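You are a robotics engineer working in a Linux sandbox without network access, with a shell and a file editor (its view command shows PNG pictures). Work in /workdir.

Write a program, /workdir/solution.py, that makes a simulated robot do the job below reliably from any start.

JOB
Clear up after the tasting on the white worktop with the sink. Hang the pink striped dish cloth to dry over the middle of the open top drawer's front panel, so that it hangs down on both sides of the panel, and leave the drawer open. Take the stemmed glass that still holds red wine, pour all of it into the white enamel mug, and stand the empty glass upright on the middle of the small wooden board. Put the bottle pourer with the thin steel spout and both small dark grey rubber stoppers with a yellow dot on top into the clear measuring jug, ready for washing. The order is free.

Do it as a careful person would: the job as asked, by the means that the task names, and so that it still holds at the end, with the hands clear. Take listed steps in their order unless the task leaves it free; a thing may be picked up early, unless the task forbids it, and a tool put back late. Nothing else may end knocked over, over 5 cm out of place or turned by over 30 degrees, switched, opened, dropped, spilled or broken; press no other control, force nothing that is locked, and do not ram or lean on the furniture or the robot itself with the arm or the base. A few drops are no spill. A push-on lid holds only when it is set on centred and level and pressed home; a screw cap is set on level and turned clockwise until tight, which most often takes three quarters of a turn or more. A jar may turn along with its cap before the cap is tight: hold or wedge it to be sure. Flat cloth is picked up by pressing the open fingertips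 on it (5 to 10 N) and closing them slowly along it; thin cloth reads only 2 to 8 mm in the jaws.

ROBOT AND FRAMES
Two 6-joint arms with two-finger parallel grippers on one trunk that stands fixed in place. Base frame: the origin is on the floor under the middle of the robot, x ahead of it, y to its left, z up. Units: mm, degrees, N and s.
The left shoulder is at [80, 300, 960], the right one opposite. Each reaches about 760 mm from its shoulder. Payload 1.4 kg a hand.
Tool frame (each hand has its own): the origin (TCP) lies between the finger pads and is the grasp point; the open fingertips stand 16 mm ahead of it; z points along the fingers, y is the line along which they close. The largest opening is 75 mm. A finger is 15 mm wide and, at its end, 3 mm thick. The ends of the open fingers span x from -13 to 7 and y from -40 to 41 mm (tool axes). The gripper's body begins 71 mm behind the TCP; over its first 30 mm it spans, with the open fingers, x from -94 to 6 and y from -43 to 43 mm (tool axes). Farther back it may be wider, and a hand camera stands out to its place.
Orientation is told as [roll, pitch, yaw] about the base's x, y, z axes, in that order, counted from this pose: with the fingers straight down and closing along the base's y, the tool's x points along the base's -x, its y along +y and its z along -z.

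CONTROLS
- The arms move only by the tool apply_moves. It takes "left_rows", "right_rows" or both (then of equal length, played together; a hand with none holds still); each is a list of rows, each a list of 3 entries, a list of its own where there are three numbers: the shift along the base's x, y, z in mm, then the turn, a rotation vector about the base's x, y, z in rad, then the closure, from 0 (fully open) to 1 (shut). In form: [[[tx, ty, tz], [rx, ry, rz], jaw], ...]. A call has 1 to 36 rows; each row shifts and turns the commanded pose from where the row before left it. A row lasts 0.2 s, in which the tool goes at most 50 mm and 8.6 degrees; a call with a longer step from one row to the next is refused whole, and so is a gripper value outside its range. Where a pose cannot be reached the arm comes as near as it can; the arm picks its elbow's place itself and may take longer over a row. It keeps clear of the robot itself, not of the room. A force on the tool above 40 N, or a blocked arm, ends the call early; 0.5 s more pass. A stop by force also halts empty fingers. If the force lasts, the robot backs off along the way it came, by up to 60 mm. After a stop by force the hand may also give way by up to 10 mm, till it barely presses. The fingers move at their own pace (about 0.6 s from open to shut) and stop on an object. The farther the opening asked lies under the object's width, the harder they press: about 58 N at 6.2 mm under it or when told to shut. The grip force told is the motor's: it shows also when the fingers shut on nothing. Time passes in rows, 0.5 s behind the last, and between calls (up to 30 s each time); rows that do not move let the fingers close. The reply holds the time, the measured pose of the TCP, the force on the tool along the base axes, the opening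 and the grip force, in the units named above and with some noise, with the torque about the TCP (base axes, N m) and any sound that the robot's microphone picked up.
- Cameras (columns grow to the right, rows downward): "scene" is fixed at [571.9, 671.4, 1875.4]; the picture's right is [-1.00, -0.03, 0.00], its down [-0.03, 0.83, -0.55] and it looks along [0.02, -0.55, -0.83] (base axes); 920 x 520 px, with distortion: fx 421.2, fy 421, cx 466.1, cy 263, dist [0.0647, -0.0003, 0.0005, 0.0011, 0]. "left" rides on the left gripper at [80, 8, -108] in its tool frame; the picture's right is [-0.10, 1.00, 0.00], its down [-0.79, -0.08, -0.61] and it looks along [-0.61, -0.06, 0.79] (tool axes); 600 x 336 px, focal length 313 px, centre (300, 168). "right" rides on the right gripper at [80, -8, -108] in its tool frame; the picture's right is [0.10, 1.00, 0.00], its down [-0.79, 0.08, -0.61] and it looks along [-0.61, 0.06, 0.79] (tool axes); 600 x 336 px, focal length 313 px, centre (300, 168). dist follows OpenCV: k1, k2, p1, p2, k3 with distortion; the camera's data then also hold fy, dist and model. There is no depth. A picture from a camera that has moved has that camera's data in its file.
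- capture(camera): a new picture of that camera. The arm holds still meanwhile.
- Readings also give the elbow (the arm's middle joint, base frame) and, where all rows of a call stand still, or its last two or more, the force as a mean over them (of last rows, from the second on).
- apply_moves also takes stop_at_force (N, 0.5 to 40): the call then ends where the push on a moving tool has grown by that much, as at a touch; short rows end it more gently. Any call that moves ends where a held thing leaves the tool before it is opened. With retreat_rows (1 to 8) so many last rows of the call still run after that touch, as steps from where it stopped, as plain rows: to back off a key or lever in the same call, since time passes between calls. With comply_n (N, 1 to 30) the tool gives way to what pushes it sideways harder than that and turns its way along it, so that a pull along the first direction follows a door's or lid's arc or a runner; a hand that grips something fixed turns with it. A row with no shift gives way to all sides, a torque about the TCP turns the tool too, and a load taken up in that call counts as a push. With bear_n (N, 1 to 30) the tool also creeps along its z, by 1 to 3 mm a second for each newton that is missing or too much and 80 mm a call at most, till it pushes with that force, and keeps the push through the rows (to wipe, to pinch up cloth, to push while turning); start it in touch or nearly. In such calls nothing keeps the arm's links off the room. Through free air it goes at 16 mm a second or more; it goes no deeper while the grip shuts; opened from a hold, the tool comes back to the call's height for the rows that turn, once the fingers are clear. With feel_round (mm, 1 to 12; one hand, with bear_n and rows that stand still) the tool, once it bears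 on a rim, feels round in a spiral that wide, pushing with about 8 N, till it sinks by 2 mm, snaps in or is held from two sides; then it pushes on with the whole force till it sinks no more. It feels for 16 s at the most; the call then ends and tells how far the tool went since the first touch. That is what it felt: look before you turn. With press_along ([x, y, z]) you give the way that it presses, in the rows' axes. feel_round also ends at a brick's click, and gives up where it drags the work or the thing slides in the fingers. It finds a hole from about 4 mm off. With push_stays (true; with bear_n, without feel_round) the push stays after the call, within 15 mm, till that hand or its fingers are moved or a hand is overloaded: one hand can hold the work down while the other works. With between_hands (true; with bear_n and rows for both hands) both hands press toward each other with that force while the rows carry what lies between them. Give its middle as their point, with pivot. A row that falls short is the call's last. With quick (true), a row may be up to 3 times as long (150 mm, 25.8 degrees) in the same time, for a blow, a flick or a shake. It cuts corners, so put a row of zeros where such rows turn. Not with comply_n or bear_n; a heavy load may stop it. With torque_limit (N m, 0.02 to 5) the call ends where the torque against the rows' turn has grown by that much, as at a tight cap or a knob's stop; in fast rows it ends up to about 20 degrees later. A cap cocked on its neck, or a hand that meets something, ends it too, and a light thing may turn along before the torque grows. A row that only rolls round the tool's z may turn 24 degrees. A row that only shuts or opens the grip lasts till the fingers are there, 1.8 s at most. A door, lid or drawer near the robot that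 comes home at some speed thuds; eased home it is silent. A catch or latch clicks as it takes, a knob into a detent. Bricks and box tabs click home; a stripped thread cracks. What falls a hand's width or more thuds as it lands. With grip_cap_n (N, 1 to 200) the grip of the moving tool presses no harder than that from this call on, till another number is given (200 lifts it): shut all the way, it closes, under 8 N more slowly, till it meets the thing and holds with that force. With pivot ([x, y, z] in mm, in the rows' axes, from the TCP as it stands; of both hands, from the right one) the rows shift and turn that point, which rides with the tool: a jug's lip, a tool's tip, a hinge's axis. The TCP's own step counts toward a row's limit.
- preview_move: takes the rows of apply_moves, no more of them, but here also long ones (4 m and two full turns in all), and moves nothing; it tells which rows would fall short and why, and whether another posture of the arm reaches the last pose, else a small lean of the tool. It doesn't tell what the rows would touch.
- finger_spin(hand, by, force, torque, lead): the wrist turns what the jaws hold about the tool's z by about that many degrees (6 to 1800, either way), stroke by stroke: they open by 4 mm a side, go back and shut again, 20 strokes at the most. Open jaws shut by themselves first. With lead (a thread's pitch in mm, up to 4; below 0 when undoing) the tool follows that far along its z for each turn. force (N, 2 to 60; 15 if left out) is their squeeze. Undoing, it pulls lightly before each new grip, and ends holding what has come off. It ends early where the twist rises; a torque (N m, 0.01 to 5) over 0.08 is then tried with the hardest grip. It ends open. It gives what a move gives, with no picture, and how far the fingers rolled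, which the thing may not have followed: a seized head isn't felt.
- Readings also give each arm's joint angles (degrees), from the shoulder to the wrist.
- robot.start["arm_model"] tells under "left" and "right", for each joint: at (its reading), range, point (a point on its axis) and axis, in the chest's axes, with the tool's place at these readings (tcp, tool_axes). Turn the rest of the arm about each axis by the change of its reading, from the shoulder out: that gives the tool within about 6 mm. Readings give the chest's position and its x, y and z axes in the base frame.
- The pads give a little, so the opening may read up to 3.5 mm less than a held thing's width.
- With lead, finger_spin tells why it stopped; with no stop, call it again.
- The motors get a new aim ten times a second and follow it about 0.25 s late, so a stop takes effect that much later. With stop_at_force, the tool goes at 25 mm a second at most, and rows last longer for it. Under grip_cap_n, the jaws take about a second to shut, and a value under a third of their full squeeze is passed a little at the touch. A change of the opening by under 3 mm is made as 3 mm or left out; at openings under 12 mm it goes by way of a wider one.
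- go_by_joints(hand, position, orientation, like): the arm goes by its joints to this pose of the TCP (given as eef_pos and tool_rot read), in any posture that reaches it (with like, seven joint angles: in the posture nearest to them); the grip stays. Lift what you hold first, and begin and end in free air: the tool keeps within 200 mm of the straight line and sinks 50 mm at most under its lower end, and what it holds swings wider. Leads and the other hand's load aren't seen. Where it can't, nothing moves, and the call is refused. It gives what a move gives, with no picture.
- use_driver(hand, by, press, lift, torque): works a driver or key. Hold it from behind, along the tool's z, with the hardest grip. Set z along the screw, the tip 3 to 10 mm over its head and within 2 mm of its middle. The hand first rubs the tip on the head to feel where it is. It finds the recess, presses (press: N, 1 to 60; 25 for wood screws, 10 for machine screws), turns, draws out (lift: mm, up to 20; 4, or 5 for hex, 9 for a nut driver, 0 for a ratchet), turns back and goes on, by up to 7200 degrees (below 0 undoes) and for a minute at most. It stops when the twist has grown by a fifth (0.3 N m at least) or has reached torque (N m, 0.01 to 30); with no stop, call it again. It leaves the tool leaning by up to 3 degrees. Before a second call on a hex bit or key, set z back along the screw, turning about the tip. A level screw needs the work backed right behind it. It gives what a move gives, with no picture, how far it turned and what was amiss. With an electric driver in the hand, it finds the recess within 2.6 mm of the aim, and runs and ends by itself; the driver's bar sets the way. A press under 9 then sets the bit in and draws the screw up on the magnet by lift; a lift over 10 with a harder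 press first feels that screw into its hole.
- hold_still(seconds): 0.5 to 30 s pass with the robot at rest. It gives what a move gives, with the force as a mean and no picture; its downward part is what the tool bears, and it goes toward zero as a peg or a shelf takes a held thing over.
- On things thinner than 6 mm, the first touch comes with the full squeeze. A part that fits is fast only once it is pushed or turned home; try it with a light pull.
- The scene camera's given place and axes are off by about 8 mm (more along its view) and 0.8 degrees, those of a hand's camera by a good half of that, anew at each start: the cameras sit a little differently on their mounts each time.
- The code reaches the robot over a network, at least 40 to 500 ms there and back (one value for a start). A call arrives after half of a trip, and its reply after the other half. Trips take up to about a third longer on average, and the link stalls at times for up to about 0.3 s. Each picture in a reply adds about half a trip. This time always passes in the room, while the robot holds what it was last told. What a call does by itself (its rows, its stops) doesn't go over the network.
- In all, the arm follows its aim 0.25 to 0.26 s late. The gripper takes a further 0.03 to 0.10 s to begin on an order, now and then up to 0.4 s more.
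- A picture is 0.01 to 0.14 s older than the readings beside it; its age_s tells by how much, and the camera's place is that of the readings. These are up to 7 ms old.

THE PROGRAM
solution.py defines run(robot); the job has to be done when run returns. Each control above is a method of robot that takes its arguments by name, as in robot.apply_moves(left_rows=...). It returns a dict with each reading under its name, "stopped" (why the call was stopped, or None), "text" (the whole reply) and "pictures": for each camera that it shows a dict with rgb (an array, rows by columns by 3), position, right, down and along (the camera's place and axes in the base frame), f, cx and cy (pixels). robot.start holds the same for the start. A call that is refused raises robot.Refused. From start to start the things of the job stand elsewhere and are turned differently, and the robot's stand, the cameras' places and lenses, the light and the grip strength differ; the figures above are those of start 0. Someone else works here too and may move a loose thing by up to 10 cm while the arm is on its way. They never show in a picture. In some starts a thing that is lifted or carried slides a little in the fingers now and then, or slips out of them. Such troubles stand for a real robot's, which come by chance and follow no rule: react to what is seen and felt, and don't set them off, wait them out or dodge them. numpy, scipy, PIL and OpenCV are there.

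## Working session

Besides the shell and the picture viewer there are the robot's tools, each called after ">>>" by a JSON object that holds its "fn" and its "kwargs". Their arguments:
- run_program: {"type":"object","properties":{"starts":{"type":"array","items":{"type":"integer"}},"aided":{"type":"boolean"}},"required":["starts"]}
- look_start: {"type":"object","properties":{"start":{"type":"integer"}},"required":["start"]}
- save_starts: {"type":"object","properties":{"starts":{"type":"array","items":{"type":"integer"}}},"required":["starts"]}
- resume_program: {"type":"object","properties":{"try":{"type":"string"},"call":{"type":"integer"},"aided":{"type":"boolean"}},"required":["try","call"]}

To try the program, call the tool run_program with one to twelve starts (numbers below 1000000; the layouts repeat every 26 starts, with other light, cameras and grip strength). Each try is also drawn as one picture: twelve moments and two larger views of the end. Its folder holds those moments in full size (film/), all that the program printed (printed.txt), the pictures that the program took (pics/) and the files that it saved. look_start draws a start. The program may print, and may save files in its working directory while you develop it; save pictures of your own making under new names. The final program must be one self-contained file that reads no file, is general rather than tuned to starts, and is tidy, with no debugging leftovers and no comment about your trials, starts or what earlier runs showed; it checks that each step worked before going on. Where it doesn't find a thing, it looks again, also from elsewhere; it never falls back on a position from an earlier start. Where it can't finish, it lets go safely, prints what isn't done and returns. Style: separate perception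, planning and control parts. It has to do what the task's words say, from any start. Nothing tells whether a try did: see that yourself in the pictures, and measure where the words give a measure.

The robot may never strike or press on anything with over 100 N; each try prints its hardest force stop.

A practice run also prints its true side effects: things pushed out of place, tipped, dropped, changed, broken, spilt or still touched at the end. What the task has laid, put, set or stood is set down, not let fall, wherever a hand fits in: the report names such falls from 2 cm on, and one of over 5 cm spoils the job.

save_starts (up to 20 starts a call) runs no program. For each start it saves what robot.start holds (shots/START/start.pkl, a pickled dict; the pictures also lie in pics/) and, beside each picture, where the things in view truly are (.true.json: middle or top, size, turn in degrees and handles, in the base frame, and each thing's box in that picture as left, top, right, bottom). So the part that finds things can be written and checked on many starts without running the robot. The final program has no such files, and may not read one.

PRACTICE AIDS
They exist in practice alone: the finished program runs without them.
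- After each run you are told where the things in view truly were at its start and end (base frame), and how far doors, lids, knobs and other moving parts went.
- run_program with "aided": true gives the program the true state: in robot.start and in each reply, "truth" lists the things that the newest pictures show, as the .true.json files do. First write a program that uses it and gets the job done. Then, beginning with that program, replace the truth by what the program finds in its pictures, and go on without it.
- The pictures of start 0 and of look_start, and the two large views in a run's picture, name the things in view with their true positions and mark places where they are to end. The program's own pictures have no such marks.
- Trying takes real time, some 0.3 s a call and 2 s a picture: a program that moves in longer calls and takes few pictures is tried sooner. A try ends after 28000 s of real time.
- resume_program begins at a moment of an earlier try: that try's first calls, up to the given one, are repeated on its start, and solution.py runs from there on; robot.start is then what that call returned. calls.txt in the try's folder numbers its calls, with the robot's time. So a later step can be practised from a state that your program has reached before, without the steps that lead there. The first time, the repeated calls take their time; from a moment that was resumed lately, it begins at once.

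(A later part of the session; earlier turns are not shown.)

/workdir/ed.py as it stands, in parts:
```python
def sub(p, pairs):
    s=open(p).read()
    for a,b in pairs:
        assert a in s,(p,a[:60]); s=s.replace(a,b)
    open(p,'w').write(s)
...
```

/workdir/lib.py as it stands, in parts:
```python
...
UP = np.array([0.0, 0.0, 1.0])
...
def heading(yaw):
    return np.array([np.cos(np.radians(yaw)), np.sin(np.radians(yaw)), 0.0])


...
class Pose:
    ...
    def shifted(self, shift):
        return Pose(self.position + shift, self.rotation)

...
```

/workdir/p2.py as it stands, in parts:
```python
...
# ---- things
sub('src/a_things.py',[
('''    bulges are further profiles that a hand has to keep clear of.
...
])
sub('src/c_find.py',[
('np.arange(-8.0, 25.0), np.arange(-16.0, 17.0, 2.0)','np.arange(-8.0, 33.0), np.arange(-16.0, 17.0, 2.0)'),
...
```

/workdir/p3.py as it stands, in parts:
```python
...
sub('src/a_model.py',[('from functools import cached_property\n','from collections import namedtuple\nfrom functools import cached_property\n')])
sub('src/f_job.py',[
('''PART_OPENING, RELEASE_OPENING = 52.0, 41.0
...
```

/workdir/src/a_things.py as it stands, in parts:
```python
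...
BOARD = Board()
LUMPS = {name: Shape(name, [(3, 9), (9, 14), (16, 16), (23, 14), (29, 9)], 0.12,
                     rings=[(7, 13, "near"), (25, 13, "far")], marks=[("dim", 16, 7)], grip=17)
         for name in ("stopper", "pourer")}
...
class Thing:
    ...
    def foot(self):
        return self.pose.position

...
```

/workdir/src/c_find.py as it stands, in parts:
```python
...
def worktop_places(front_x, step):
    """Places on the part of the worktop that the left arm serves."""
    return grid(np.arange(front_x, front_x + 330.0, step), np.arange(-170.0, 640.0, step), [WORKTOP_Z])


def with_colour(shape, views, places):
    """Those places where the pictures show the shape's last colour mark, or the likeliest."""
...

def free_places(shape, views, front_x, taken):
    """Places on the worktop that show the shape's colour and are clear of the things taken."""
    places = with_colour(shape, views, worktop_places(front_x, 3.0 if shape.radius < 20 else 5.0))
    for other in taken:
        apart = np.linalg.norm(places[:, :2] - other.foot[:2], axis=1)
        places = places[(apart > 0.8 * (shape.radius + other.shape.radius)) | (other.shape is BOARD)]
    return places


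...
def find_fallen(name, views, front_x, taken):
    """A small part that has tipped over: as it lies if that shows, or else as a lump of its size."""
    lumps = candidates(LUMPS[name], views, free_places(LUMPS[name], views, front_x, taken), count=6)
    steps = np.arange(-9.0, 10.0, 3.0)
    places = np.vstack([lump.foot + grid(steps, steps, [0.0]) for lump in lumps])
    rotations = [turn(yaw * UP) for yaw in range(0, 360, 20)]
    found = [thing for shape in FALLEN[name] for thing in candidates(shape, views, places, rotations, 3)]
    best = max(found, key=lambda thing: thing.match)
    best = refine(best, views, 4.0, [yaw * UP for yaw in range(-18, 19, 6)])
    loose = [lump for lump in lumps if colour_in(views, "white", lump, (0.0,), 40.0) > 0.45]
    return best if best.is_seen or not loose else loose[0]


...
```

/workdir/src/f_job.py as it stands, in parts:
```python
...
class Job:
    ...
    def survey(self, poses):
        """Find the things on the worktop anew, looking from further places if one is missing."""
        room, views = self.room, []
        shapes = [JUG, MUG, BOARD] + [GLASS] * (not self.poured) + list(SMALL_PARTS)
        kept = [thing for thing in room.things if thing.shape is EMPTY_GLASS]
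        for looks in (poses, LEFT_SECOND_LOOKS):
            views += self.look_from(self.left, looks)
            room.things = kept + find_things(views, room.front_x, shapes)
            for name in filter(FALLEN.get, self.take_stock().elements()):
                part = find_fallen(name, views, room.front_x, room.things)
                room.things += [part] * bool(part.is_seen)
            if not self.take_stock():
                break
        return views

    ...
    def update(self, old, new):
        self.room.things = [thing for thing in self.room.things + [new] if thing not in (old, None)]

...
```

```bash
cd /workdir && cat src/d_plan.py src/e_ctrl.py
```

```text
# ======================================================================================
# Planning
# ======================================================================================

REACH_MARGIN = 6.0
EASY_ELBOW = 32.0
TRANSIT_CLEARANCE = 30.0
AMPLE_CLEARANCE = 15.0
LEAST_CLEARANCE = 3.0


def eased_path(waypoints, speed, swing):
    """Poses, one a row, along the waypoints, with a gentle start and stop."""
    legs = []
    for start, end in zip(waypoints, waypoints[1:]):
        shift, swing_vector = start.step_to(end)
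        legs.append(max(np.linalg.norm(shift) / speed, np.linalg.norm(swing_vector) / swing, 1e-6))
    marks = np.r_[0.0, np.cumsum(legs)]
    rows = int(np.ceil(marks[-1])) + 2
    pace = np.minimum(np.minimum(np.arange(1, rows + 1), np.arange(rows, 0, -1)), 3)
    poses = []
    for along in marks[-1] * np.cumsum(pace) / pace.sum():
        leg = min(np.searchsorted(marks, along, side="right"), len(legs)) - 1
        poses.append(waypoints[leg].toward(waypoints[leg + 1], (along - marks[leg]) / legs[leg]))
    return poses


def joint_path(arm, poses, near=None, margin=0.0):
    """Joint angles for each pose, or None if one is out of reach."""
    path = []
    for pose in poses:
        near = arm.joints_for(pose, near, margin)
        if near is None:
            return None
        path.append(near)
    return path


def within_reach(arm, position, yaw, pitch, highest=100.0):
    """The pose at this place with the fingers raised no more than the reach demands, or None."""
    for raised in np.arange(pitch, highest + 1.0, 4.0):
        pose = Pose(position, tool_rotation(yaw, raised))
        joints = arm.joints_for(pose, margin=REACH_MARGIN)
        if joints is not None and (joints[arm.ELBOW] >= EASY_ELBOW or raised + 4.0 > highest):
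            return pose
    return None


def hull_points(corners, spacing):
    """Points spread over the surface of a convex body."""
    points = []
    for triangle in corners[ConvexHull(corners).simplices]:
        steps = int(np.linalg.norm(triangle - np.roll(triangle, 1, 0), axis=1).max() / spacing) + 1
        shares = np.array([(i, j, steps - i - j) for i in range(steps + 1) for j in range(steps + 1 - i)])
        points.append(shares @ triangle / steps)
    points = np.vstack(points)
    return points[np.unique(np.round(points / spacing), axis=0, return_index=True)[1]]


def hand_points(opening, held=None):
    """Surface points of the gripper, its camera, the wrist and a held thing, in the tool frame."""
    wrist = np.array([[-44, 0, z] + 34 * heading(yaw) for z in (-86, -250) for yaw in range(0, 360, 45)])
    camera = box_corners((76, 104), (-20, 20), (-134, -106))
    stalk = box_corners((-10, 76), (-12, 12), (-134, -112))
    parts = [hull_points(part, 5.0) for part in gripper_parts(opening)]
    parts += [hull_points(part, 10.0) for part in (wrist, camera, stalk)]
    return np.vstack(parts + ([held.pose.to_world(held.shape.surface())] if held else []))


class Room:
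    """What the hands have to keep clear of: the furniture and the things on the worktop."""

    FURNITURE_ALLOWANCE = 7.0

    def __init__(self, front_x, panel, things):
        self.front_x, self.panel, self.things = front_x, panel, list(things)

    def without(self, *things):
        return Room(self.front_x, self.panel, [t for t in self.things if t not in things])

    def gaps(self, poses, points):
        """For each pose, the least gap between the room and the tool's points."""
        world = np.array([pose.to_world(points) for pose in poses])
        x, y, z = np.moveaxis(world, -1, 0)
        gaps = np.maximum(self.front_x - x, z - WORKTOP_Z)
        if self.panel is not None:
            beside = np.abs(y - self.panel[1]) - PANEL_WIDTH / 2
            gaps = np.minimum(gaps, np.max([self.panel[0] - 50.0 - x, beside, z - PANEL_TOP_Z], axis=0))
        gaps += self.FURNITURE_ALLOWANCE
        for thing in self.things:
            near = np.linalg.norm(world - thing.middle, axis=-1) < thing.shape.extent + thing.shape.MARGIN
            allowance = self.FURNITURE_ALLOWANCE if thing.shape is BOARD else 0.0
            distances = thing.shape.distance(thing.pose.to_local(world[near]))
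            gaps[near] = np.minimum(gaps[near], distances + allowance)
        return np.minimum(gaps.min(1), TRANSIT_CLEARANCE)

    def clearance(self, poses, points):
        return float(min(self.gaps(poses, points).min(), AMPLE_CLEARANCE))


def best_plan(arm, options, what):
    """Of (merit, clearance, poses), the poses that are best in merit, clearance and ease of reach."""
    best, best_score = None, -np.inf
    for merit, clearance, poses in sorted(options, key=lambda option: -option[0] - option[1]):
        if merit + clearance <= best_score:
            break
        path = joint_path(arm, poses, margin=REACH_MARGIN) if clearance >= LEAST_CLEARANCE else None
        if path:
            strain = max(0.0, EASY_ELBOW - min(joints[arm.ELBOW] for joints in path)) / 3.0
            if merit + clearance - strain > best_score:
                best, best_score = poses, merit + clearance - strain
    if best is None:
        raise StepFailed(f"no free way within reach {what}")
    return best


def plan_transit(arm, room, start, goal, points, level=False):
    """Waypoints from start to goal, over or round the things; with level the tilt is kept."""
    def via(pose, z, back):
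        yaw = arm.bearing_of(pose.position)
        moved = Pose(on_level(pose.position - back * heading(yaw), z), pose.rotation)
        if level or arm.joints_for(moved, margin=REACH_MARGIN) is not None:
            return moved
        return within_reach(arm, moved.position, yaw, np.degrees(np.arccos(-pose.rotation[2, 2])))

    def detours():
        yield [goal]
        heights = start.position[2], goal.position[2]
        for lift, back in sorted(product((0, 40, 80, 130, 190), (0, 50, 100, 160)), key=sum):
            yield [via(start, max(heights) + lift, back), via(goal, max(heights) + lift, back), goal]
            if back:
                yield [via(start, heights[0], back), via(start, max(heights) + lift, back),
                       via(goal, max(heights) + lift, back), via(goal, heights[1], back), goal]

    end_gaps = room.gaps([start, goal], points) - 1.5
    best, least_lack = None, np.inf
    for waypoints in detours():
        if None in waypoints:
            continue
        poses = eased_path([start] + waypoints, 12.0, 5.0)
        places = np.array([pose.position for pose in poses])
        away = np.linalg.norm(places[:, None] - [start.position, goal.position], axis=2)
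        gaps = room.gaps(poses, points)
        lack = (np.minimum((end_gaps + 0.2 * away).min(1), TRANSIT_CLEARANCE) - gaps).max()
        if (lack < least_lack and gaps.min() >= min(LEAST_CLEARANCE, *end_gaps)
                and joint_path(arm, eased_path([start] + waypoints, 30.0, 8.0))):
            best, least_lack = waypoints, lack
            if lack <= 0.0:
                break
    if best is None:
        raise StepFailed(f"no free way for the {arm.side} hand to {np.round(goal.position)}")
    return best


def plan_pick(arm, room, part, opening):
    """Poses before, at and after the grip on a small part.

    One that lies is taken across its length; a pourer that is hard to get at, by its spout.
    """
    points, options = hand_points(opening), []
    length = part.pose.rotation[:, 0] * isinstance(part.shape, Fallen)
    ways = [(0.0, pitch) for pitch in range(22, 59, 6)]
    ways += [(22.0, pitch) for pitch in range(52, 71, 6) if part.shape is POURER]
    for swing, (rise, pitch), lean in product(range(-60, 61, 15), ways, (0, -12, 12)):
        yaw = arm.bearing_of(part.grip) + swing
        grip = Pose(part.grip + rise * UP, turn(lean * heading(yaw)) @ tool_rotation(yaw, pitch))
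        poses = [grip.shifted(-45.0 * grip.rotation[:, 2]), grip,
                 grip.shifted(25.0 * UP - 15.0 * heading(yaw))]
        askew = grip.rotation[:, 1] @ length
        merit = -(swing / 20.0) ** 2 - abs(pitch - 40) / 10.0 - (abs(lean) + rise) / 4.0 - 20.0 * askew ** 2
        options.append((merit, room.without(part).clearance(poses, points), poses))
    return best_plan(arm, options, f"to the {part.shape.name}")


def plan_look_at_jug(arm, jug):
    """A pose just short of the jug from which the hand's camera shows nearly all of it."""
    yaw = arm.bearing_of(jug.top)
    pose = within_reach(arm, jug.top - 115.0 * heading(yaw) + 25.0 * UP, yaw, 24.0)
    if pose is None:
        raise StepFailed("the jug is out of reach")
    return pose


def plan_release_in_jug(arm, room, jug, held, width, opening):
    """Poses over the jug and as deep in its mouth as the hand safely fits."""
    points, options = np.vstack([hand_points(width, held), hand_points(opening)]), []
    yaw = arm.bearing_of(jug.top)
    for pitch, ahead in product((44, 48, 52, 58, 66, 74), (0, 6, 12)):
        mouth = Pose(jug.top + ahead * heading(yaw), tool_rotation(yaw, pitch))
        over = within_reach(arm, mouth.position + (np.linalg.norm(held.foot) + 30.0) * UP, yaw, pitch)
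        depths = np.arange(-18.0, 37.0, 6.0)
        gaps = np.minimum.accumulate(room.gaps([mouth.shifted(-depth * UP) for depth in depths], points))
        options += [(depth / 4.0, min(gap, AMPLE_CLEARANCE), [over, mouth.shifted(-depth * UP)])
                    for depth, gap in zip(depths, gaps[1:]) if over is not None and gap > 8.0]
    return best_plan(arm, options, "into the jug")


def plan_glass_grip(arm, room, glass, board):
    """Poses before, at and after the grip on the bowl, such that the glass can go on the board."""
    points, options = hand_points(FULL_OPENING), []
    for swing, pitch in product((0, -12, 12, -24, 24), (80, 83, 86, 89)):
        yaw = arm.bearing_of(glass.foot) + swing
        grip = Pose(glass.grip + 2.0 * heading(yaw), tool_rotation(yaw, pitch))
        poses = [grip.shifted(-75.0 * heading(yaw)), grip, grip.shifted(40.0 * UP)]
        on_board = Pose(board.top + GLASS.grip, tool_rotation(arm.bearing_of(board.top), pitch))
        reaches_board = arm.joints_for(on_board.shifted(20.0 * UP), margin=REACH_MARGIN) is not None
        merit = -abs(swing) / 12.0 - abs(pitch - 83) / 3.0 + 6.0 * reaches_board
        options.append((merit, room.without(glass).clearance(poses, points), poses))
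    return best_plan(arm, options, "to the glass")


def plan_pour(arm, room, held, width, mug):
    """Poses that roll the glass over, its lip above the mug's middle and as low as is safe."""
    points, plans = hand_points(width, held), []
    upright = np.degrees(np.arctan2(-held.pose.rotation[0, 2], -held.pose.rotation[2, 2]))

    def pouring(yaw, pitch, roll, nearer, height):
        rotation = tool_rotation(yaw, upright + min(1.0, abs(roll) / 50.0) * (pitch - upright), roll)
        glass = held.carried_by(Pose(np.zeros(3), rotation))
        axis = glass.pose.rotation[:, 2]
        lip = glass.top + GLASS.profile[-1, 1] * unit(axis * axis[2] - UP)
        target = mug.top + height * UP - 8.0 * unit(axis * [1, 1, 0]) - nearer * heading(yaw)
        return Pose(target - lip, rotation)

    for side, (pitch, nearer) in product((-1, 1), ((92, 6), (97, 8), (100, 14), (104, 20))):
        yaw = arm.bearing_of(mug.top) + 4.0 * side
        poses, excess = [], 0.0
        for roll, lowest in ((30, 110), (45, 80), (60, 55), (70, 45), (80, 38), (90, 32),
                             (100, 28), (106, 26), (111, 26), (115, 26), (119, 26), (123, 26)):
            choices = (pouring(yaw, pitch, side * roll, nearer, lowest + extra) for extra in range(0, 61, 4))
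            pose = next((pose for pose in choices if room.clearance([pose], points) >= AMPLE_CLEARANCE), None)
            joints = None if pose is None else arm.joints_for(pose, margin=0.5)
            if joints is None or joints[arm.ELBOW] < arm.limits[arm.ELBOW, 0] + REACH_MARGIN:
                break
            poses.append(pose)
            ideal = pouring(yaw, pitch, side * roll, nearer, lowest)
            excess = max(excess, pose.position[2] - ideal.position[2])
        if len(poses) >= 8:
            plans.append((2.0 * min(len(poses), 11) - nearer / 4.0 - excess / 8.0 - side, poses))
    if not plans:
        raise StepFailed("the mug is out of reach for pouring")
    return max(plans, key=lambda plan: plan[0])[1]


def plan_set_down(arm, room, held, width, opening, place):
    """Poses over a place, with the held thing standing on it, and drawn back from it."""
    shut, opened, options = hand_points(width), hand_points(opening), []
    upright = held.pose.inverse()
    for swing, nearer in product((0, -10, 10, -20, 20), (0, 4, 8, 12, 18)):
        yaw = arm.bearing_of(place) + swing
        facing = turn((yaw - bearing(upright.rotation[:, 2])) * UP)
        down = Pose(place - nearer * heading(yaw), facing) @ upright
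        poses = [down.shifted(25.0 * UP - 3.0 * heading(yaw)), down,
                 down.shifted(4.0 * UP - 75.0 * heading(yaw))]
        clearance = min(room.clearance(poses[:2], shut), room.clearance(poses[1:], opened))
        options.append((-abs(swing) / 10.0 - nearer, clearance, poses))
    return best_plan(arm, options, f"to set the {held.shape.name} down")


def plan_hang(arm, cloth, front_x, panel):
    """The pose that pinches the cloth's front edge, and those that draw it half way over the panel."""
    edge, yaw, length = cloth.front_edge()
    inset = max(22.0, (front_x + 24.0 - edge[0]) / heading(yaw)[0])
    place = edge + inset * heading(yaw)
    pinch = within_reach(arm, place + 17.0 * UP, np.clip(yaw, -25.0, 25.0), 32.0, 56.0)
    if pinch is None:
        raise StepFailed("the cloth is out of reach")
    trailing = max(length - inset, CLOTH_LENGTH - length + inset)
    pull = np.clip(trailing - 145.0, 70.0, 128.0)
    rim = panel - [PANEL_THICKNESS / 2, 0, 0]
    way = [(on_level([front_x - 10.0, (place[1] + panel[1]) / 2], WORKTOP_Z + 45.0), 36.0),
           (rim + [-30.0, 0.0, 75.0], 36.0)]
    way += [(rim + pull * np.array([-np.cos(angle), 0.0, np.sin(angle)]) + [-8.0, 0.0, 12.0], pitch)
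            for angle, pitch in zip(np.radians([20.0, -10.0, -44.0]), (36.0, 40.0, 45.0))]
    return pinch, [within_reach(arm, place, 0.0, pitch) for place, pitch in way]


# ======================================================================================
# Control
# ======================================================================================

class Hand:
    """Moves one arm in the room's frame and takes pictures with its camera.

    The joints are soft, so each is led beyond its goal: by its friction in the way it turns,
    by what the load bends it, and by a trim that takes up the rest.
    """

    MAX_ROWS = 36
    MAX_LEAD = 42.0
    SAG_LOAD = 0.3
    FRICTION = np.array([0.2, 0.7, 0.4, 0.35, 0.25, 0.3])
    GIVE = np.array([0.7, 0.7, 0.7, 4.0, 5.0, 5.0])

    def __init__(self, robot, side):
        self.robot, self.side = robot, side
        self.arm = ArmModel(robot.start, side)
        self.opening, self.load = FULL_OPENING, 0.0
        self.held, self.held_width, self.has_slipped = None, 0.0, False
        self._take_in(robot.start)
        self._start_afresh()

    @property
    def pose(self):
        """Where the tool truly is."""
        return self.arm.tool_at(self.joints)

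    @property
    def goal(self):
        """Where the tool was last sent."""
        return self.arm.tool_at(self.goal_joints)

    @property
    def miss(self):
        """The shift from the tool's goal to where it is."""
        return self.pose.position - self.goal.position

    def _start_afresh(self):
        """Go on from where the tool stands, as the robot does after a stop."""
        self.goal_joints, self.trim = self.joints.copy(), np.zeros(6)
        self.way = np.clip(self._bend() / self.FRICTION, -1.0, 1.0)
        self.aim, self.aim_is_sent = self._aim(), False

    def _send_aim(self):
        """Name the aim outright: rows only shift the robot's command, and a stop resets that."""
        angles = Rotation.from_matrix(self.aim.rotation @ FINGERS_DOWN).as_euler("xyz", degrees=True)
        with suppress(self.robot.Refused):
            self._take_in(self.robot.go_by_joints(
                hand=self.side, position=self.aim.position.tolist(), orientation=angles.tolist(),
                like=np.insert(self.joints, ArmModel.FIXED_JOINT, 0.0).tolist()))
            self.aim_is_sent = True

    def _take_in(self, reply):
        self.reading = read_pose(reply, self.side)
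        near = np.array(reply[self.side + "_joint angles"])[ArmModel.JOINTS]
        self.joints = self.arm.joints_of(self.reading, near)
        self.width = reply[self.side + "_width"]
        self.force = np.array(reply.get(self.side + "_mean force", reply[self.side + "_force"]))

    def _bend(self):
        return self.GIVE * self.arm.torques(self.goal_joints, self.load + self.SAG_LOAD)

    def _aim(self):
        """The pose to ask for, as the robot reads it, so that the joints come to their goal."""
        joints = self.goal_joints + self.FRICTION * self.way - self._bend() + self.trim
        return self.arm.reading_at(np.clip(joints, *self.arm.limits.T))

    def _play(self, aims, **options):
        """Send the arm through poses as it reads them; returns why it stopped early, if it did."""
        if not self.aim_is_sent:
            self._send_aim()
        rows = []
        for aim in aims:
            shift, swing = self.aim.step_to(aim)
            parts = int(np.ceil(max(np.linalg.norm(shift) / 48.0, np.linalg.norm(swing) / 8.4, 1e-9)))
            row = [(shift / parts).tolist(), np.radians(swing / parts).tolist(),
                   1.0 - self.opening / FULL_OPENING]
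            rows += [row] * parts
            self.aim = aim
        for first in range(0, len(rows), self.MAX_ROWS):
            reply = self.robot.apply_moves(**{self.side + "_rows": rows[first:first + self.MAX_ROWS]},
                                           **options)
            self._take_in(reply)
            stopped = reply["stopped"] or next((key for key in reply if "out of reach" in key), None)
            if self.held is not None:
                self.has_slipped |= self.width < self.held_width - 4.0 or "left the tool" in str(stopped)
            if stopped:
                self._start_afresh()
                return stopped
        return None

    def follow(self, waypoints, speed=30.0, swing=6.0, load=None, **options):
        """Go through the waypoints, easing in and out; speed and swing are per row."""
        path = joint_path(self.arm, eased_path([self.goal] + list(waypoints), speed, swing),
                          self.goal_joints)
        if path is None:
            raise StepFailed(f"the {self.side} arm cannot reach {np.round(waypoints[-1].position)}")
        aims = []
        for joints in path:
            motion = joints - self.goal_joints
            self.trim *= np.exp(-np.abs(motion[:-1]).max() / 60.0)
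            if load is not None:
                self.load += np.clip(load - self.load, -0.6, 0.6)
            self.way, self.goal_joints = np.clip(self.way + motion / 0.2, -1.0, 1.0), joints
            aims.append(self._aim())
        return self._play(aims + aims[-1:], **options)

    def settle(self, tolerance, tries=6):
        """Lead the joints, gently, by what they still lag until the tool is at its goal."""
        for _ in range(tries):
            shift, swing = self.pose.step_to(self.goal)
            if np.linalg.norm(shift) < tolerance and np.linalg.norm(swing) < tolerance / 2:
                break
            lag, way_before, trim_before = self.goal_joints - self.joints, self.way, self.trim
            way = np.clip(way_before + 2.0 * lag / self.FRICTION, -1.0, 1.0)
            beyond_friction = lag - self.FRICTION * (way - way_before) / 2.0
            for share in (1.0, 0.5, 0.25, 0.0):
                self.way = way_before + share * (way - way_before)
                self.trim = np.clip(trim_before + share * 0.8 * beyond_friction, -4.0, 4.0)
                aim = self._aim()
                if np.linalg.norm(aim.position - self.reading.position) < self.MAX_LEAD:
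                    break
            stopped = self._play([self.aim.toward(aim, share) for share in (0.25, 0.55, 0.8, 1.0, 1.0)])
            if stopped or self.has_slipped:
                return stopped
        return "it does not come to its place" if np.linalg.norm(self.miss) > 18.0 else None

    def move(self, *waypoints, tolerance=None, **options):
        """Follow waypoints through free air, and settle at the last if a tolerance is given."""
        stopped = self.follow(waypoints, **options)
        if tolerance and not stopped and not self.has_slipped:
            stopped = self.settle(tolerance)
        if self.has_slipped:
            raise StepFailed(f"the {self.held.shape.name} slipped in the fingers")
        if stopped:
            raise StepFailed(f"the {self.side} hand was stopped: {stopped}")

    def travel(self, goal, room, level=False, **options):
        """Go to a pose by a way that keeps the hand and what it holds clear of the room."""
        points = hand_points(max(self.width, self.opening), self.held)
        self.move(*plan_transit(self.arm, room, self.goal, goal, points, level), **options)

    def press(self, force):
        """Bear down with about this force (N) where the tool stands."""
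        loads = np.linspace(self.load, -force, 2 + int(abs(self.load + force) / 0.8))
        aims = []
        for self.load in loads[1:]:
            aims.append(self._aim())
        self._play(aims + aims[-1:] * 2)

    def set_opening(self, opening, rows=1, **options):
        """Open or shut the fingers in so many steps; returns the width they come to."""
        still = [[0.0, 0.0, 0.0], [0.0, 0.0, 0.0]]
        steps = np.linspace(self.opening, opening, rows + 1)[1:]
        commands = [still + [float(1.0 - step / FULL_OPENING)] for step in list(steps) + [opening] * 2]
        self.opening = opening
        self._take_in(self.robot.apply_moves(**{self.side + "_rows": commands}, **options))
        return self.width

    def hold(self, thing):
        """Take note of a thing, given in the tool's frame, that the fingers hold as they are now."""
        self.held, self.held_width, self.has_slipped = thing, self.width, False

    def let_go(self, opening, rows=1):
        self.hold(None)
        self.load = 0.0
        if opening != self.opening:
            self.set_opening(opening, rows)

    def wait(self, seconds):
        self._take_in(self.robot.hold_still(seconds=seconds))

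    def look(self, other=None):
        """A picture of this hand's camera, with this gripper and the other hand's masked out."""
        picture = self.robot.capture(camera=self.side)["pictures"][self.side]
        self.joints = self.arm.joints_of_picture(picture, self.joints)
        view = View(picture, self.joints.copy(), self.arm.camera_at(self.joints))
        for hand in filter(None, (self, other)):
            for part in gripper_parts(hand.width):
                view.hide(hand.pose.to_world(part), 3)
        return view
```

```bash
cd /workdir && cat ed.py && python3 - <<'EOF'
from ed import *
sub('src/c_find.py', [
('''def free_places(shape, views, front_x, taken):
    """Places on the worktop that show the shape's colour and are clear of the things taken."""
    places = with_colour(shape, views, worktop_places(front_x, 3.0 if shape.radius < 20 else 5.0))
    for other in taken:
        apart = np.linalg.norm(places[:, :2] - other.foot[:2], axis=1)
        places = places[(apart > 0.8 * (shape.radius + other.shape.radius)) | (other.shape is BOARD)]
    return places
''',
'''def is_clear(shape, places, taken):
    """For each place, whether the shape has room there beside the things taken."""
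    clear = np.ones(places.shape[:-1], bool)
    for other in taken:
        apart = np.linalg.norm(places[..., :2] - other.foot[:2], axis=-1)
        clear &= (apart > 0.8 * (shape.radius + other.shape.radius)) | (other.shape is BOARD)
    return clear


def free_places(shape, views, front_x, taken):
    """Places on the worktop that show the shape's colour and are clear of the things taken."""
    places = with_colour(shape, views, worktop_places(front_x, 3.0 if shape.radius < 20 else 5.0))
    return places[is_clear(shape, places, taken)]
'''),
('''    """A small part that has tipped over: as it lies if that shows, or else as a lump of its size."""
''','''    """A small part that has tipped over: as it lies if that shows, else as a lump of its size, else None."""
'''),
('''    return best if best.is_seen or not loose else loose[0]
''','''    return next((part for part in [best] + loose if part.is_seen and is_clear(part.shape, part.foot, taken)),
                None)
'''),
])
sub('src/f_job.py', [
('''                part = find_fallen(name, views, room.front_x, room.things)
                room.things += [part] * bool(part.is_seen)
''','''                self.update(None, find_fallen(name, views, room.front_x, room.things))
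'''),
])
sub('src/a_things.py', [("(29, 9)], 0.12,\n                     rings","(29, 9)], 0.16,\n                     rings")])
sub('src/d_plan.py', [
('''    ways = [(0.0, pitch) for pitch in range(22, 59, 6)]
''','''    back = np.clip(part.foot[0] - room.front_x - 40.0, -10.0, 15.0)
    ways = [(0.0, pitch) for pitch in range(22, 59, 6)]
'''),
("grip.shifted(25.0 * UP - 15.0 * heading(yaw))]\n        askew","grip.shifted(25.0 * UP - back * heading(yaw))]\n        askew"),
])
EOF
grep -n "find_fallen\|is_seen" x5.py x7.py | head; cat x5.py
```

```text
def sub(p, pairs):
    s=open(p).read()
    for a,b in pairs:
        assert a in s,(p,a[:60]); s=s.replace(a,b)
    open(p,'w').write(s)
def between(p,a,b,new):
    s=open(p).read(); i=s.index(a); j=s.index(b,i) if b else len(s); open(p,'w').write(s[:i]+new+s[j:])
def spy(owner, name, show):
    f = getattr(owner, name) if not isinstance(owner, dict) else owner[name]
    def g(*a, **k):
        r = f(*a, **k); s = show(r, *a)
        if s: print(' #%d' % (len(ROBOT.log) - 1), name, s, file=DETAIL, flush=True)
        return r
    if isinstance(owner, dict): owner[name] = g
    else: setattr(owner, name, g)
def th(t): return f'{t.shape.name}{t.foot.round()}{t.match:.2f}' + (f'(tilt {turn_vector(t.shape.frame.rotation)[1]:.0f} yaw {bearing(t.pose.rotation[:,0]):.0f})' if isinstance(t.shape, Fallen) else '')
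def setup(robot):
    global ROBOT, DETAIL; ROBOT = robot; DETAIL = open('detail.txt', 'w'); G = globals()
    def bearings(r, J):
        robot.log[0][2]['cal'] = (J.left.arm.error, J.right.arm.error)
        spy(G, 'sight', lambda r, v, t, *a: f'{t.shape.name} {r.foot - t.foot} {r.match:.2f}')
        return f'{J.room.front_x} {J.room.panel} ' + ' '.join(map(th, J.room.things))
    spy(Job, 'get_bearings', bearings)
    spy(G, 'hanging_cloth', lambda r, *a: r)
    spy(G, 'is_in_place', lambda r, t, v: f'{t.shape.name} {r}')
    spy(G, 'sight_in_hand', lambda r, v, h, t: f'{r.match:.2f} {r.middle - h.middle} {turn_vector(r.pose.rotation @ h.pose.rotation.T)[1]:.0f}')
    spy(Hand, 'set_opening', lambda r, h, *a: f'{r} err {h.pose.position - h.goal.position}')
    spy(Hand, 'move', lambda r, h, *a: np.linalg.norm(h.pose.position - h.goal.position) > 7 and f'err {h.pose.position - h.goal.position} at {h.goal.position.round()} e{h.joints[2]:.0f}')
    spy(Job, 'survey', lambda r, J, *a: ' '.join(map(th, J.room.things)))
def experiment(robot):
    setup(robot); real_run(robot)
```

```bash
cd /workdir && python3 - <<'EOF'
from ed import *
sub('src/d_plan.py', [("room.front_x - 40.0, -10.0, 15.0)","room.front_x - 40.0, 0.0, 15.0)")])
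EOF
./build.sh src/dev_log.py x5.py && awk 'length>110' lib.py && cat src/dev_log.py && cat src/a_model.py src/b_view.py
```

```text
import pickle, time as _time, traceback
np.set_printoptions(precision=1, suppress=True, linewidth=170)
class Logged:
    def __init__(s, robot):
        s.r = robot; s.start = robot.start; s.Refused = robot.Refused; s.log = [('start', {}, robot.start)]
        s.truth = list(robot.start.get('truth') or [])
    def __getattr__(s, name):
        f = getattr(s.r, name)
        def call(**k):
            r = f(**k); s.log.append((name, k, r))
            if r.get('truth'): s.truth = r['truth']
            if r.get('stopped'): print('  [stopped]', len(s.log) - 1, r['stopped'])
            for line in r['text'].split('\n'):
                if any(w in line.lower() for w in ('sound', 'heard', 'microphone', 'short')): print('  [note]', len(s.log) - 1, line[:200])
            return r
        return call
    def save(s):
        pickle.dump(s.log, open('log.pkl', 'wb'))
def true_things(robot, name):
    return [t for t in robot.truth if t['name'] == name]
real_run = run
def run(robot):
    robot = Logged(robot)
    try: experiment(robot)
    except Exception: traceback.print_exc()
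    finally: robot.save()
def dbg(h, tag=''):
    print(tag, 'err', h.pose.position - h.goal.position, 'lagq', h.joints - h.goal_joints, 'trim', h.trim, 'w', h.width, 'F', h.force)
BOARDS = [[717.0, 27.0], [649.0, 60.0], [713.0, 52.0], [705.0, 46.0], [675.0, 41.0], [653.0, 54.0], [691.0, -4.0], [704.0, 34.0], [682.0, 42.0], [641.0, 44.0], [691.0, 33.0], [663.0, -12.0], [689.0, 46.0], [654.0, 53.0], [665.0, 40.0], [669.0, 27.0], [716.0, 46.0], [694.0, 58.0], [643.0, 51.0], [696.0, 40.0], [728.0, 38.0], [663.0, -25.0], [658.0, 42.0], [636.0, 53.0], [688.0, 25.0], [697.0, 21.0]]
def layout(robot):
    b = [t['centre'][:2] for t in robot.start['truth'] if 'lid' in t['name']][0]
    return int(np.linalg.norm(np.array(BOARDS) - b, axis=1).argmin())
"""Clear up after a wine tasting: hang the cloth, empty the glass, collect the small parts.

Parts: geometry and arm model, perception, planning, control, and the job itself.
Lengths are in mm and angles in degrees unless a name or a comment says otherwise.
"""
from collections import Counter, namedtuple
from contextlib import suppress
from functools import cached_property, partial
from itertools import product

import cv2
import numpy as np
from scipy.optimize import least_squares
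from scipy.spatial import ConvexHull
from scipy.spatial.transform import Rotation

# ======================================================================================
# Geometry and arm model
# ======================================================================================

WORKTOP_Z = 910.0
UP = np.array([0.0, 0.0, 1.0])
FINGERS_DOWN = np.diag([-1.0, 1.0, -1.0])
FULL_OPENING = 75.0
FINGERTIPS = np.array([[5.8, -39.4, 16.0], [5.8, 39.4, 16.0]])
CAMERA_PLACE = {"left": np.array([80.0, 8.0, -108.0]), "right": np.array([80.0, -8.0, -108.0])}


class StepFailed(Exception):
    """A step of the job could not be done."""


def unit(vector):
    vector = np.asarray(vector, float)
    return vector / np.linalg.norm(vector, axis=-1, keepdims=True)


def turn(vector):
    """Rotation matrix of a rotation vector in degrees."""
    return cv2.Rodrigues(np.radians(np.asarray(vector, float)))[0]


def turn_vector(rotation):
    """Rotation vector, in degrees, of a rotation matrix."""
    return np.degrees(Rotation.from_matrix(rotation).as_rotvec())


def tool_rotation(yaw, pitch, roll=0.0):
    """Tool axes with the fingers raised by pitch from straight down, toward the heading yaw."""
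    return turn([0, 0, yaw]) @ turn([0, -pitch, 0]) @ FINGERS_DOWN @ turn([0, 0, roll])


def heading(yaw):
    return np.array([np.cos(np.radians(yaw)), np.sin(np.radians(yaw)), 0.0])


def bearing(vector):
    return float(np.degrees(np.arctan2(vector[1], vector[0])))


def on_level(point, z):
    return np.array([point[0], point[1], z], float)


def ground_distance(a, b):
    return float(np.hypot(a[0] - b[0], a[1] - b[1]))


class Pose:
    """A position and a rotation matrix."""

    def __init__(self, position, rotation):
        self.position = np.array(position, float)
        self.rotation = np.array(rotation, float)

    def __matmul__(self, other):
        return Pose(self.to_world(other.position), self.rotation @ other.rotation)

    def inverse(self):
        return Pose(-self.position @ self.rotation, self.rotation.T)

    def to_world(self, points):
        return np.asarray(points, float) @ self.rotation.T + self.position

    def to_local(self, points):
        return (np.asarray(points, float) - self.position) @ self.rotation

    def shifted(self, shift):
        return Pose(self.position + shift, self.rotation)

    def step_to(self, other):
        """Shift and rotation vector that lead to the other pose."""
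        return other.position - self.position, turn_vector(other.rotation @ self.rotation.T)

    def toward(self, other, share):
        shift, swing = self.step_to(other)
        return Pose(self.position + share * shift, turn(share * swing) @ self.rotation)


def read_pose(reply, side):
    rotation = Rotation.from_euler("xyz", reply[side + "_tool_rot"], degrees=True).as_matrix()
    return Pose(reply[side + "_eef_pos"], rotation @ FINGERS_DOWN)


def picture_pose(picture):
    axes = np.array([picture["right"], picture["down"], picture["along"]], float).T
    return Pose(picture["position"], Rotation.from_matrix(axes).as_matrix())


class ArmModel:
    """Kinematics of one arm, and the errors that lie between its readings and the truth."""

    JOINTS, FIXED_JOINT = [0, 1, 3, 4, 5, 6], 2
    ELBOW = 2
    OFFSET, SAG, SHIFT = slice(0, 6), slice(6, 9), slice(9, 12)
    MOUNT_SHIFT, MOUNT_TURN = slice(12, 15), slice(15, 18)
    USUAL_ERROR = np.r_[0, -0.6, 0, 0, 0, 0, 0.5, 0.3, 0.6, np.zeros(9)]
    ERROR_SPREAD = np.r_[0.5, 0.6, 0.6, 4, 3, 4, 0.2, 0.3, 0.6, 30, 20, 15, 3, 3, 5, 0.3, 0.3, 0.3]

    def __init__(self, start, side):
        data = start["arm_model"][side]
        chest = Pose(start["chest position"], np.array(start["chest axes"]).T)
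        self.side = side
        self.home = np.array(data["at"], float)[self.JOINTS]
        self.limits = np.array(data["range"], float)[self.JOINTS]
        self.pivots = chest.to_world(np.array(data["point"])[self.JOINTS])
        self.axes = unit(np.array(data["axis"])[self.JOINTS] @ chest.rotation.T)
        self.home_pose = read_pose(start, side)
        camera = picture_pose(start["pictures"][side])
        self.mount = Pose(CAMERA_PLACE[side], self.home_pose.rotation.T @ camera.rotation)
        self.reading_bias = camera.position - self.home_pose.to_world(self.mount.position)
        self.error = self.USUAL_ERROR.copy()

    def _chain(self, joints):
        rotation, shift = np.eye(3), np.zeros(3)
        pivots, axes = np.empty((6, 3)), np.empty((6, 3))
        for i in range(6):
            pivots[i], axes[i] = rotation @ self.pivots[i] + shift, rotation @ self.axes[i]
            rotation = rotation @ turn(self.axes[i] * (joints[i] - self.home[i]))
            shift = pivots[i] - rotation @ self.pivots[i]
        return Pose(shift, rotation) @ self.home_pose, pivots, axes

    def _true_chain(self, joints, error):
        pose, pivots, axes = self._chain(joints)
        lever = pose.to_world([-44.0, 0.0, -130.0]) - pivots[1:4]
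        load = (axes[1:4, 1] * lever[:, 0] - axes[1:4, 0] * lever[:, 1]) / 300.0
        bent = joints + error[self.OFFSET]
        bent[1:4] += error[self.SAG] * load
        pose, pivots, axes = self._chain(bent)
        return pose.shifted(error[self.SHIFT]), pivots + error[self.SHIFT], axes

    def _solve(self, chain, goal, joints, margin):
        low, high = self.limits[:, 0] + margin, self.limits[:, 1] - margin
        joints = np.clip(joints, low, high)
        for _ in range(25):
            pose, pivots, axes = chain(joints)
            shift, swing = pose.step_to(goal)
            miss = np.r_[shift, 200.0 * np.radians(swing)]
            if np.linalg.norm(miss) < 0.1:
                return joints, True
            jacobian = np.vstack([np.cross(axes, pose.position - pivots).T, 200.0 * axes.T])
            damped = jacobian @ jacobian.T + 9.0 * np.eye(6)
            step = np.degrees(jacobian.T @ np.linalg.solve(damped, miss))
            joints = np.clip(joints + step * min(1.0, 25.0 / np.abs(step).max()), low, high)
        return joints, False

    def reading_at(self, joints):
        """The tool pose that the robot reads at these joint angles."""
        return self._chain(joints)[0]

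    def joints_of(self, reading, near):
        return self._solve(self._chain, reading, near, -10.0)[0]

    def joints_of_picture(self, picture, near):
        camera = picture_pose(picture).shifted(-self.reading_bias)
        return self.joints_of(camera @ self.mount.inverse(), near)

    def tool_at(self, joints, error=None):
        """Where the tool truly is at these joint angles."""
        return self._true_chain(joints, self.error if error is None else error)[0]

    def true_mount(self, error=None):
        error = self.error if error is None else error
        return self.mount @ Pose(error[self.MOUNT_SHIFT], turn(error[self.MOUNT_TURN]))

    def camera_at(self, joints, error=None):
        return self.tool_at(joints, error) @ self.true_mount(error)

    def joints_for(self, goal, near=None, margin=1.0):
        """Joint angles that truly bring the tool to the goal, or None if it is out of reach."""
        joints, found = self._solve(lambda q: self._true_chain(q, self.error), goal,
                                    self.home if near is None else near, margin)
        return joints if found else None

    def torques(self, joints, weight):
        """Joint torques (N m) of a weight (N) at the tool."""
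        pose, pivots, axes = self._chain(joints)
        return np.cross(axes, pose.position - pivots) @ (-weight * UP) / 1000.0

    def bearing_of(self, point):
        """Heading from the arm's base to a point."""
        return bearing(np.asarray(point)[:2] - self.pivots[0, :2] - self.error[self.SHIFT][:2])


# ======================================================================================
# Perception: pictures and calibration
# ======================================================================================

def finger_corners(opening, side):
    """Corners of the wedge of one finger (side is -1 or 1) in the tool frame."""
    inner = opening / 2.0
    corners = [(x, inner + y, z) for x, y, z in (
        (6, 0, 16), (6, 3, 16), (-10, 0, 16), (-10, 3, 16), (-24, 0, -14), (-24, 6, -14),
        (6, 0, -58), (6, 25, -58), (-52, 0, -42), (-52, 16, -42))]
    return np.array(corners, float) * [1, side, 1]


def box_corners(xs, ys, zs):
    return np.array([(x, y, z) for x in xs for y in ys for z in zs], float)


def gripper_parts(opening):
    """Convex parts of the gripper, each as its corners in the tool frame."""
    parts = [box_corners((-94, 6), (-43, 43), (-86, -66))]
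    for side in (-1, 1):
        inner = side * opening / 2.0
        parts.append(finger_corners(opening, side))
        parts.append(np.vstack([box_corners((-94, 6), (inner, inner + side * 25), (-68, -56)),
                                box_corners((-52,), (inner, inner + side * 16), (-42,))]))
    return parts


class View:
    """A picture of a hand's camera, with the arm's joint angles and the camera's true pose."""

    def __init__(self, picture, joints, pose):
        self.rgb, self.joints, self.pose = np.ascontiguousarray(picture["rgb"]), joints, pose
        self.focal = float(picture["f"])
        self.centre = np.array([picture["cx"], picture["cy"]]) - 0.5
        self.hidden = np.zeros(self.rgb.shape[:2], np.uint8)

    @cached_property
    def colours(self):
        return {name: mask.astype(np.float32) for name, mask in colour_masks(self.rgb).items()}

    @cached_property
    def edges(self):
        return edge_fields(self.rgb)

    @cached_property
    def segments(self):
        """Straight edges: normals of their planes of sight, middle rays and lengths in pixels."""
        found = cv2.createLineSegmentDetector().detect(cv2.cvtColor(self.rgb, cv2.COLOR_RGB2GRAY))[0]
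        ends = np.zeros((0, 2, 2)) if found is None else found.reshape(-1, 2, 2).astype(float)
        lengths = np.linalg.norm(ends[:, 0] - ends[:, 1], axis=1)
        keep = (lengths > 16) & self.shows(ends.mean(1), 3)
        first, last = self.rays(ends[keep, 0]), self.rays(ends[keep, 1])
        return unit(np.cross(first, last)), unit(first + last), lengths[keep]

    def project(self, points, pose=None):
        """Pixels of points; those behind the camera land far outside the picture."""
        local = (pose or self.pose).to_local(points)
        return np.clip(local[..., :2] / np.maximum(local[..., 2:], 1.0), -3, 3) * self.focal + self.centre

    def rays(self, pixels):
        """Directions of sight of pixels, in the camera's axes."""
        return unit(np.c_[(pixels - self.centre) / self.focal, np.ones(len(pixels))])

    def hide(self, corners, margin):
        """Mark the pixels covered by a convex body as showing nothing of the room."""
        hull = cv2.convexHull(np.round(self.project(corners)).astype(np.int32))
        cv2.fillConvexPoly(self.hidden, hull, 1)
        cv2.polylines(self.hidden, [hull], True, 1, 2 * int(margin) + 1)

    def shows(self, pixels, border=2):
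        """Whether pixels lie in the picture and are not hidden by the robot."""
        height, width = self.hidden.shape
        x, y = pixels[..., 0], pixels[..., 1]
        inside = (x >= border) & (x <= width - 1 - border) & (y >= border) & (y <= height - 1 - border)
        rows, columns = np.clip(y + 0.5, 0, height - 1), np.clip(x + 0.5, 0, width - 1)
        return inside & (self.hidden[rows.astype(int), columns.astype(int)] == 0)


def edge_misalignment(view, rotation):
    """For each straight edge, its angle from the nearest axis of the room."""
    normals, middles, _ = view.segments
    across = np.sqrt(np.maximum(1 - (middles @ rotation.T) ** 2, 0.02))
    angles = np.degrees(normals @ rotation.T / across)
    return angles[np.arange(len(angles)), np.abs(angles).argmin(1)]


def edge_residuals(view, rotation, tolerance):
    """Misalignments in units of their spread, bounded so that stray edges do not pull."""
    lengths = view.segments[2]
    scaled = edge_misalignment(view, rotation) / np.hypot(tolerance, 20.0 / lengths)
    return np.sqrt(np.minimum(lengths, 150.0) / 60.0) * scaled / np.sqrt(1 + scaled ** 2 / 2)


def find_fingertips(views, arm):
    """Pixels of the two open fingertips: what stays dark in all of a hand's pictures."""
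    brightest = np.max([view.rgb.max(2) for view in views], axis=0)
    zoom, reach = 4, 28
    tips = []
    for x, y in np.round(views[0].project(FINGERTIPS, arm.mount)).astype(int):
        patch = brightest[y - reach:y + reach + 8, x - reach:x + reach]
        patch = cv2.resize(patch, None, fx=zoom, fy=zoom, interpolation=cv2.INTER_CUBIC)
        level = 0.55 * np.percentile(patch, 5) + 0.45 * np.percentile(patch, 70)
        dark = cv2.morphologyEx((patch < level).astype(np.uint8), cv2.MORPH_OPEN, np.ones((5, 5)))
        labels = cv2.connectedComponents(dark)[1]
        finger = np.bincount(labels[-1], minlength=2)[1:].argmax() + 1
        rows, columns = np.nonzero(labels == finger)
        if len(rows) == 0 or rows.min() == 0:
            return None
        tip = np.array([columns[rows < rows.min() + 10].mean() + 0.5, rows.min()]) / zoom - 0.5
        tips.append(tip + [x - reach, y - reach])
    return np.array(tips)


def search_wrist_offsets(arm, views):
    """Coarse search for the wrist's joint offsets that square the pictures with the room."""
    steps = np.arange(-9.0, 9.1, 1.5)
    grid = np.stack(np.meshgrid(steps, steps, steps), -1).reshape(-1, 3)
    cost = ((grid / 5.0) ** 2).sum(1)
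    for view in views:
        rotation = arm.camera_at(view.joints, arm.USUAL_ERROR).rotation
        probes = [arm.camera_at(view.joints, arm.USUAL_ERROR + np.eye(18)[k]) for k in (3, 4, 5)]
        axes = np.array([turn_vector(probe.rotation @ rotation.T) for probe in probes])
        cost += [np.sum(edge_residuals(view, turn(offsets @ axes) @ rotation, 1.2) ** 2)
                 for offsets in grid]
    return grid[cost.argmin()]


def fit_arm(arm, views, fingertips, tolerance, sightings=(), slack=1.0):
    """Fit the arm's errors to the room's edges, the fingertips and sightings of things.

    A sighting is (view, thing, point, pixel); a thing may lie about slack from its given place.
    """
    things = list(dict.fromkeys(sighting[1] for sighting in sightings))

    def residuals(values):
        error, moves = values[:18], dict(zip(things, values[18:].reshape(-1, 2)))
        poses = {view: arm.camera_at(view.joints, error) for view in views}
        parts = [(error - arm.USUAL_ERROR) / arm.ERROR_SPREAD, values[18:] / slack,
                 (arm.tool_at(arm.home, error).position - arm.home_pose.position) / 6.0]
        parts += [edge_residuals(view, pose.rotation, tolerance) for view, pose in poses.items()]
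        if fingertips is not None:
            parts.append((views[0].project(FINGERTIPS, arm.true_mount(error)) - fingertips).ravel() / 0.7)
        for view, thing, point, pixel in sightings:
            miss = view.project(point + [*moves[thing], 0.0], poses[view]) - pixel
            parts.append(miss / (1 + miss @ miss / 4) ** 0.35)
        return np.concatenate(parts)

    scale = np.r_[arm.ERROR_SPREAD, np.full(2 * len(things), slack)]
    start = np.r_[arm.error, np.zeros(2 * len(things))]
    arm.error = least_squares(residuals, start, x_scale=scale, ftol=1e-4, max_nfev=20).x[:18]
    for view in views:
        view.pose = arm.camera_at(view.joints)


def calibrate_arm(arm, views):
    """Find the arm's errors from its pictures of the room; returns the fingertips' pixels."""
    fingertips = find_fingertips(views, arm)
    arm.error = arm.USUAL_ERROR.copy()
    arm.error[3:6] = search_wrist_offsets(arm, views)
    arm.error[arm.SHIFT] = arm.home_pose.position - arm.tool_at(arm.home).position
    for tolerance in (1.0, 0.4):
        fit_arm(arm, views, fingertips, tolerance)
    return fingertips
```

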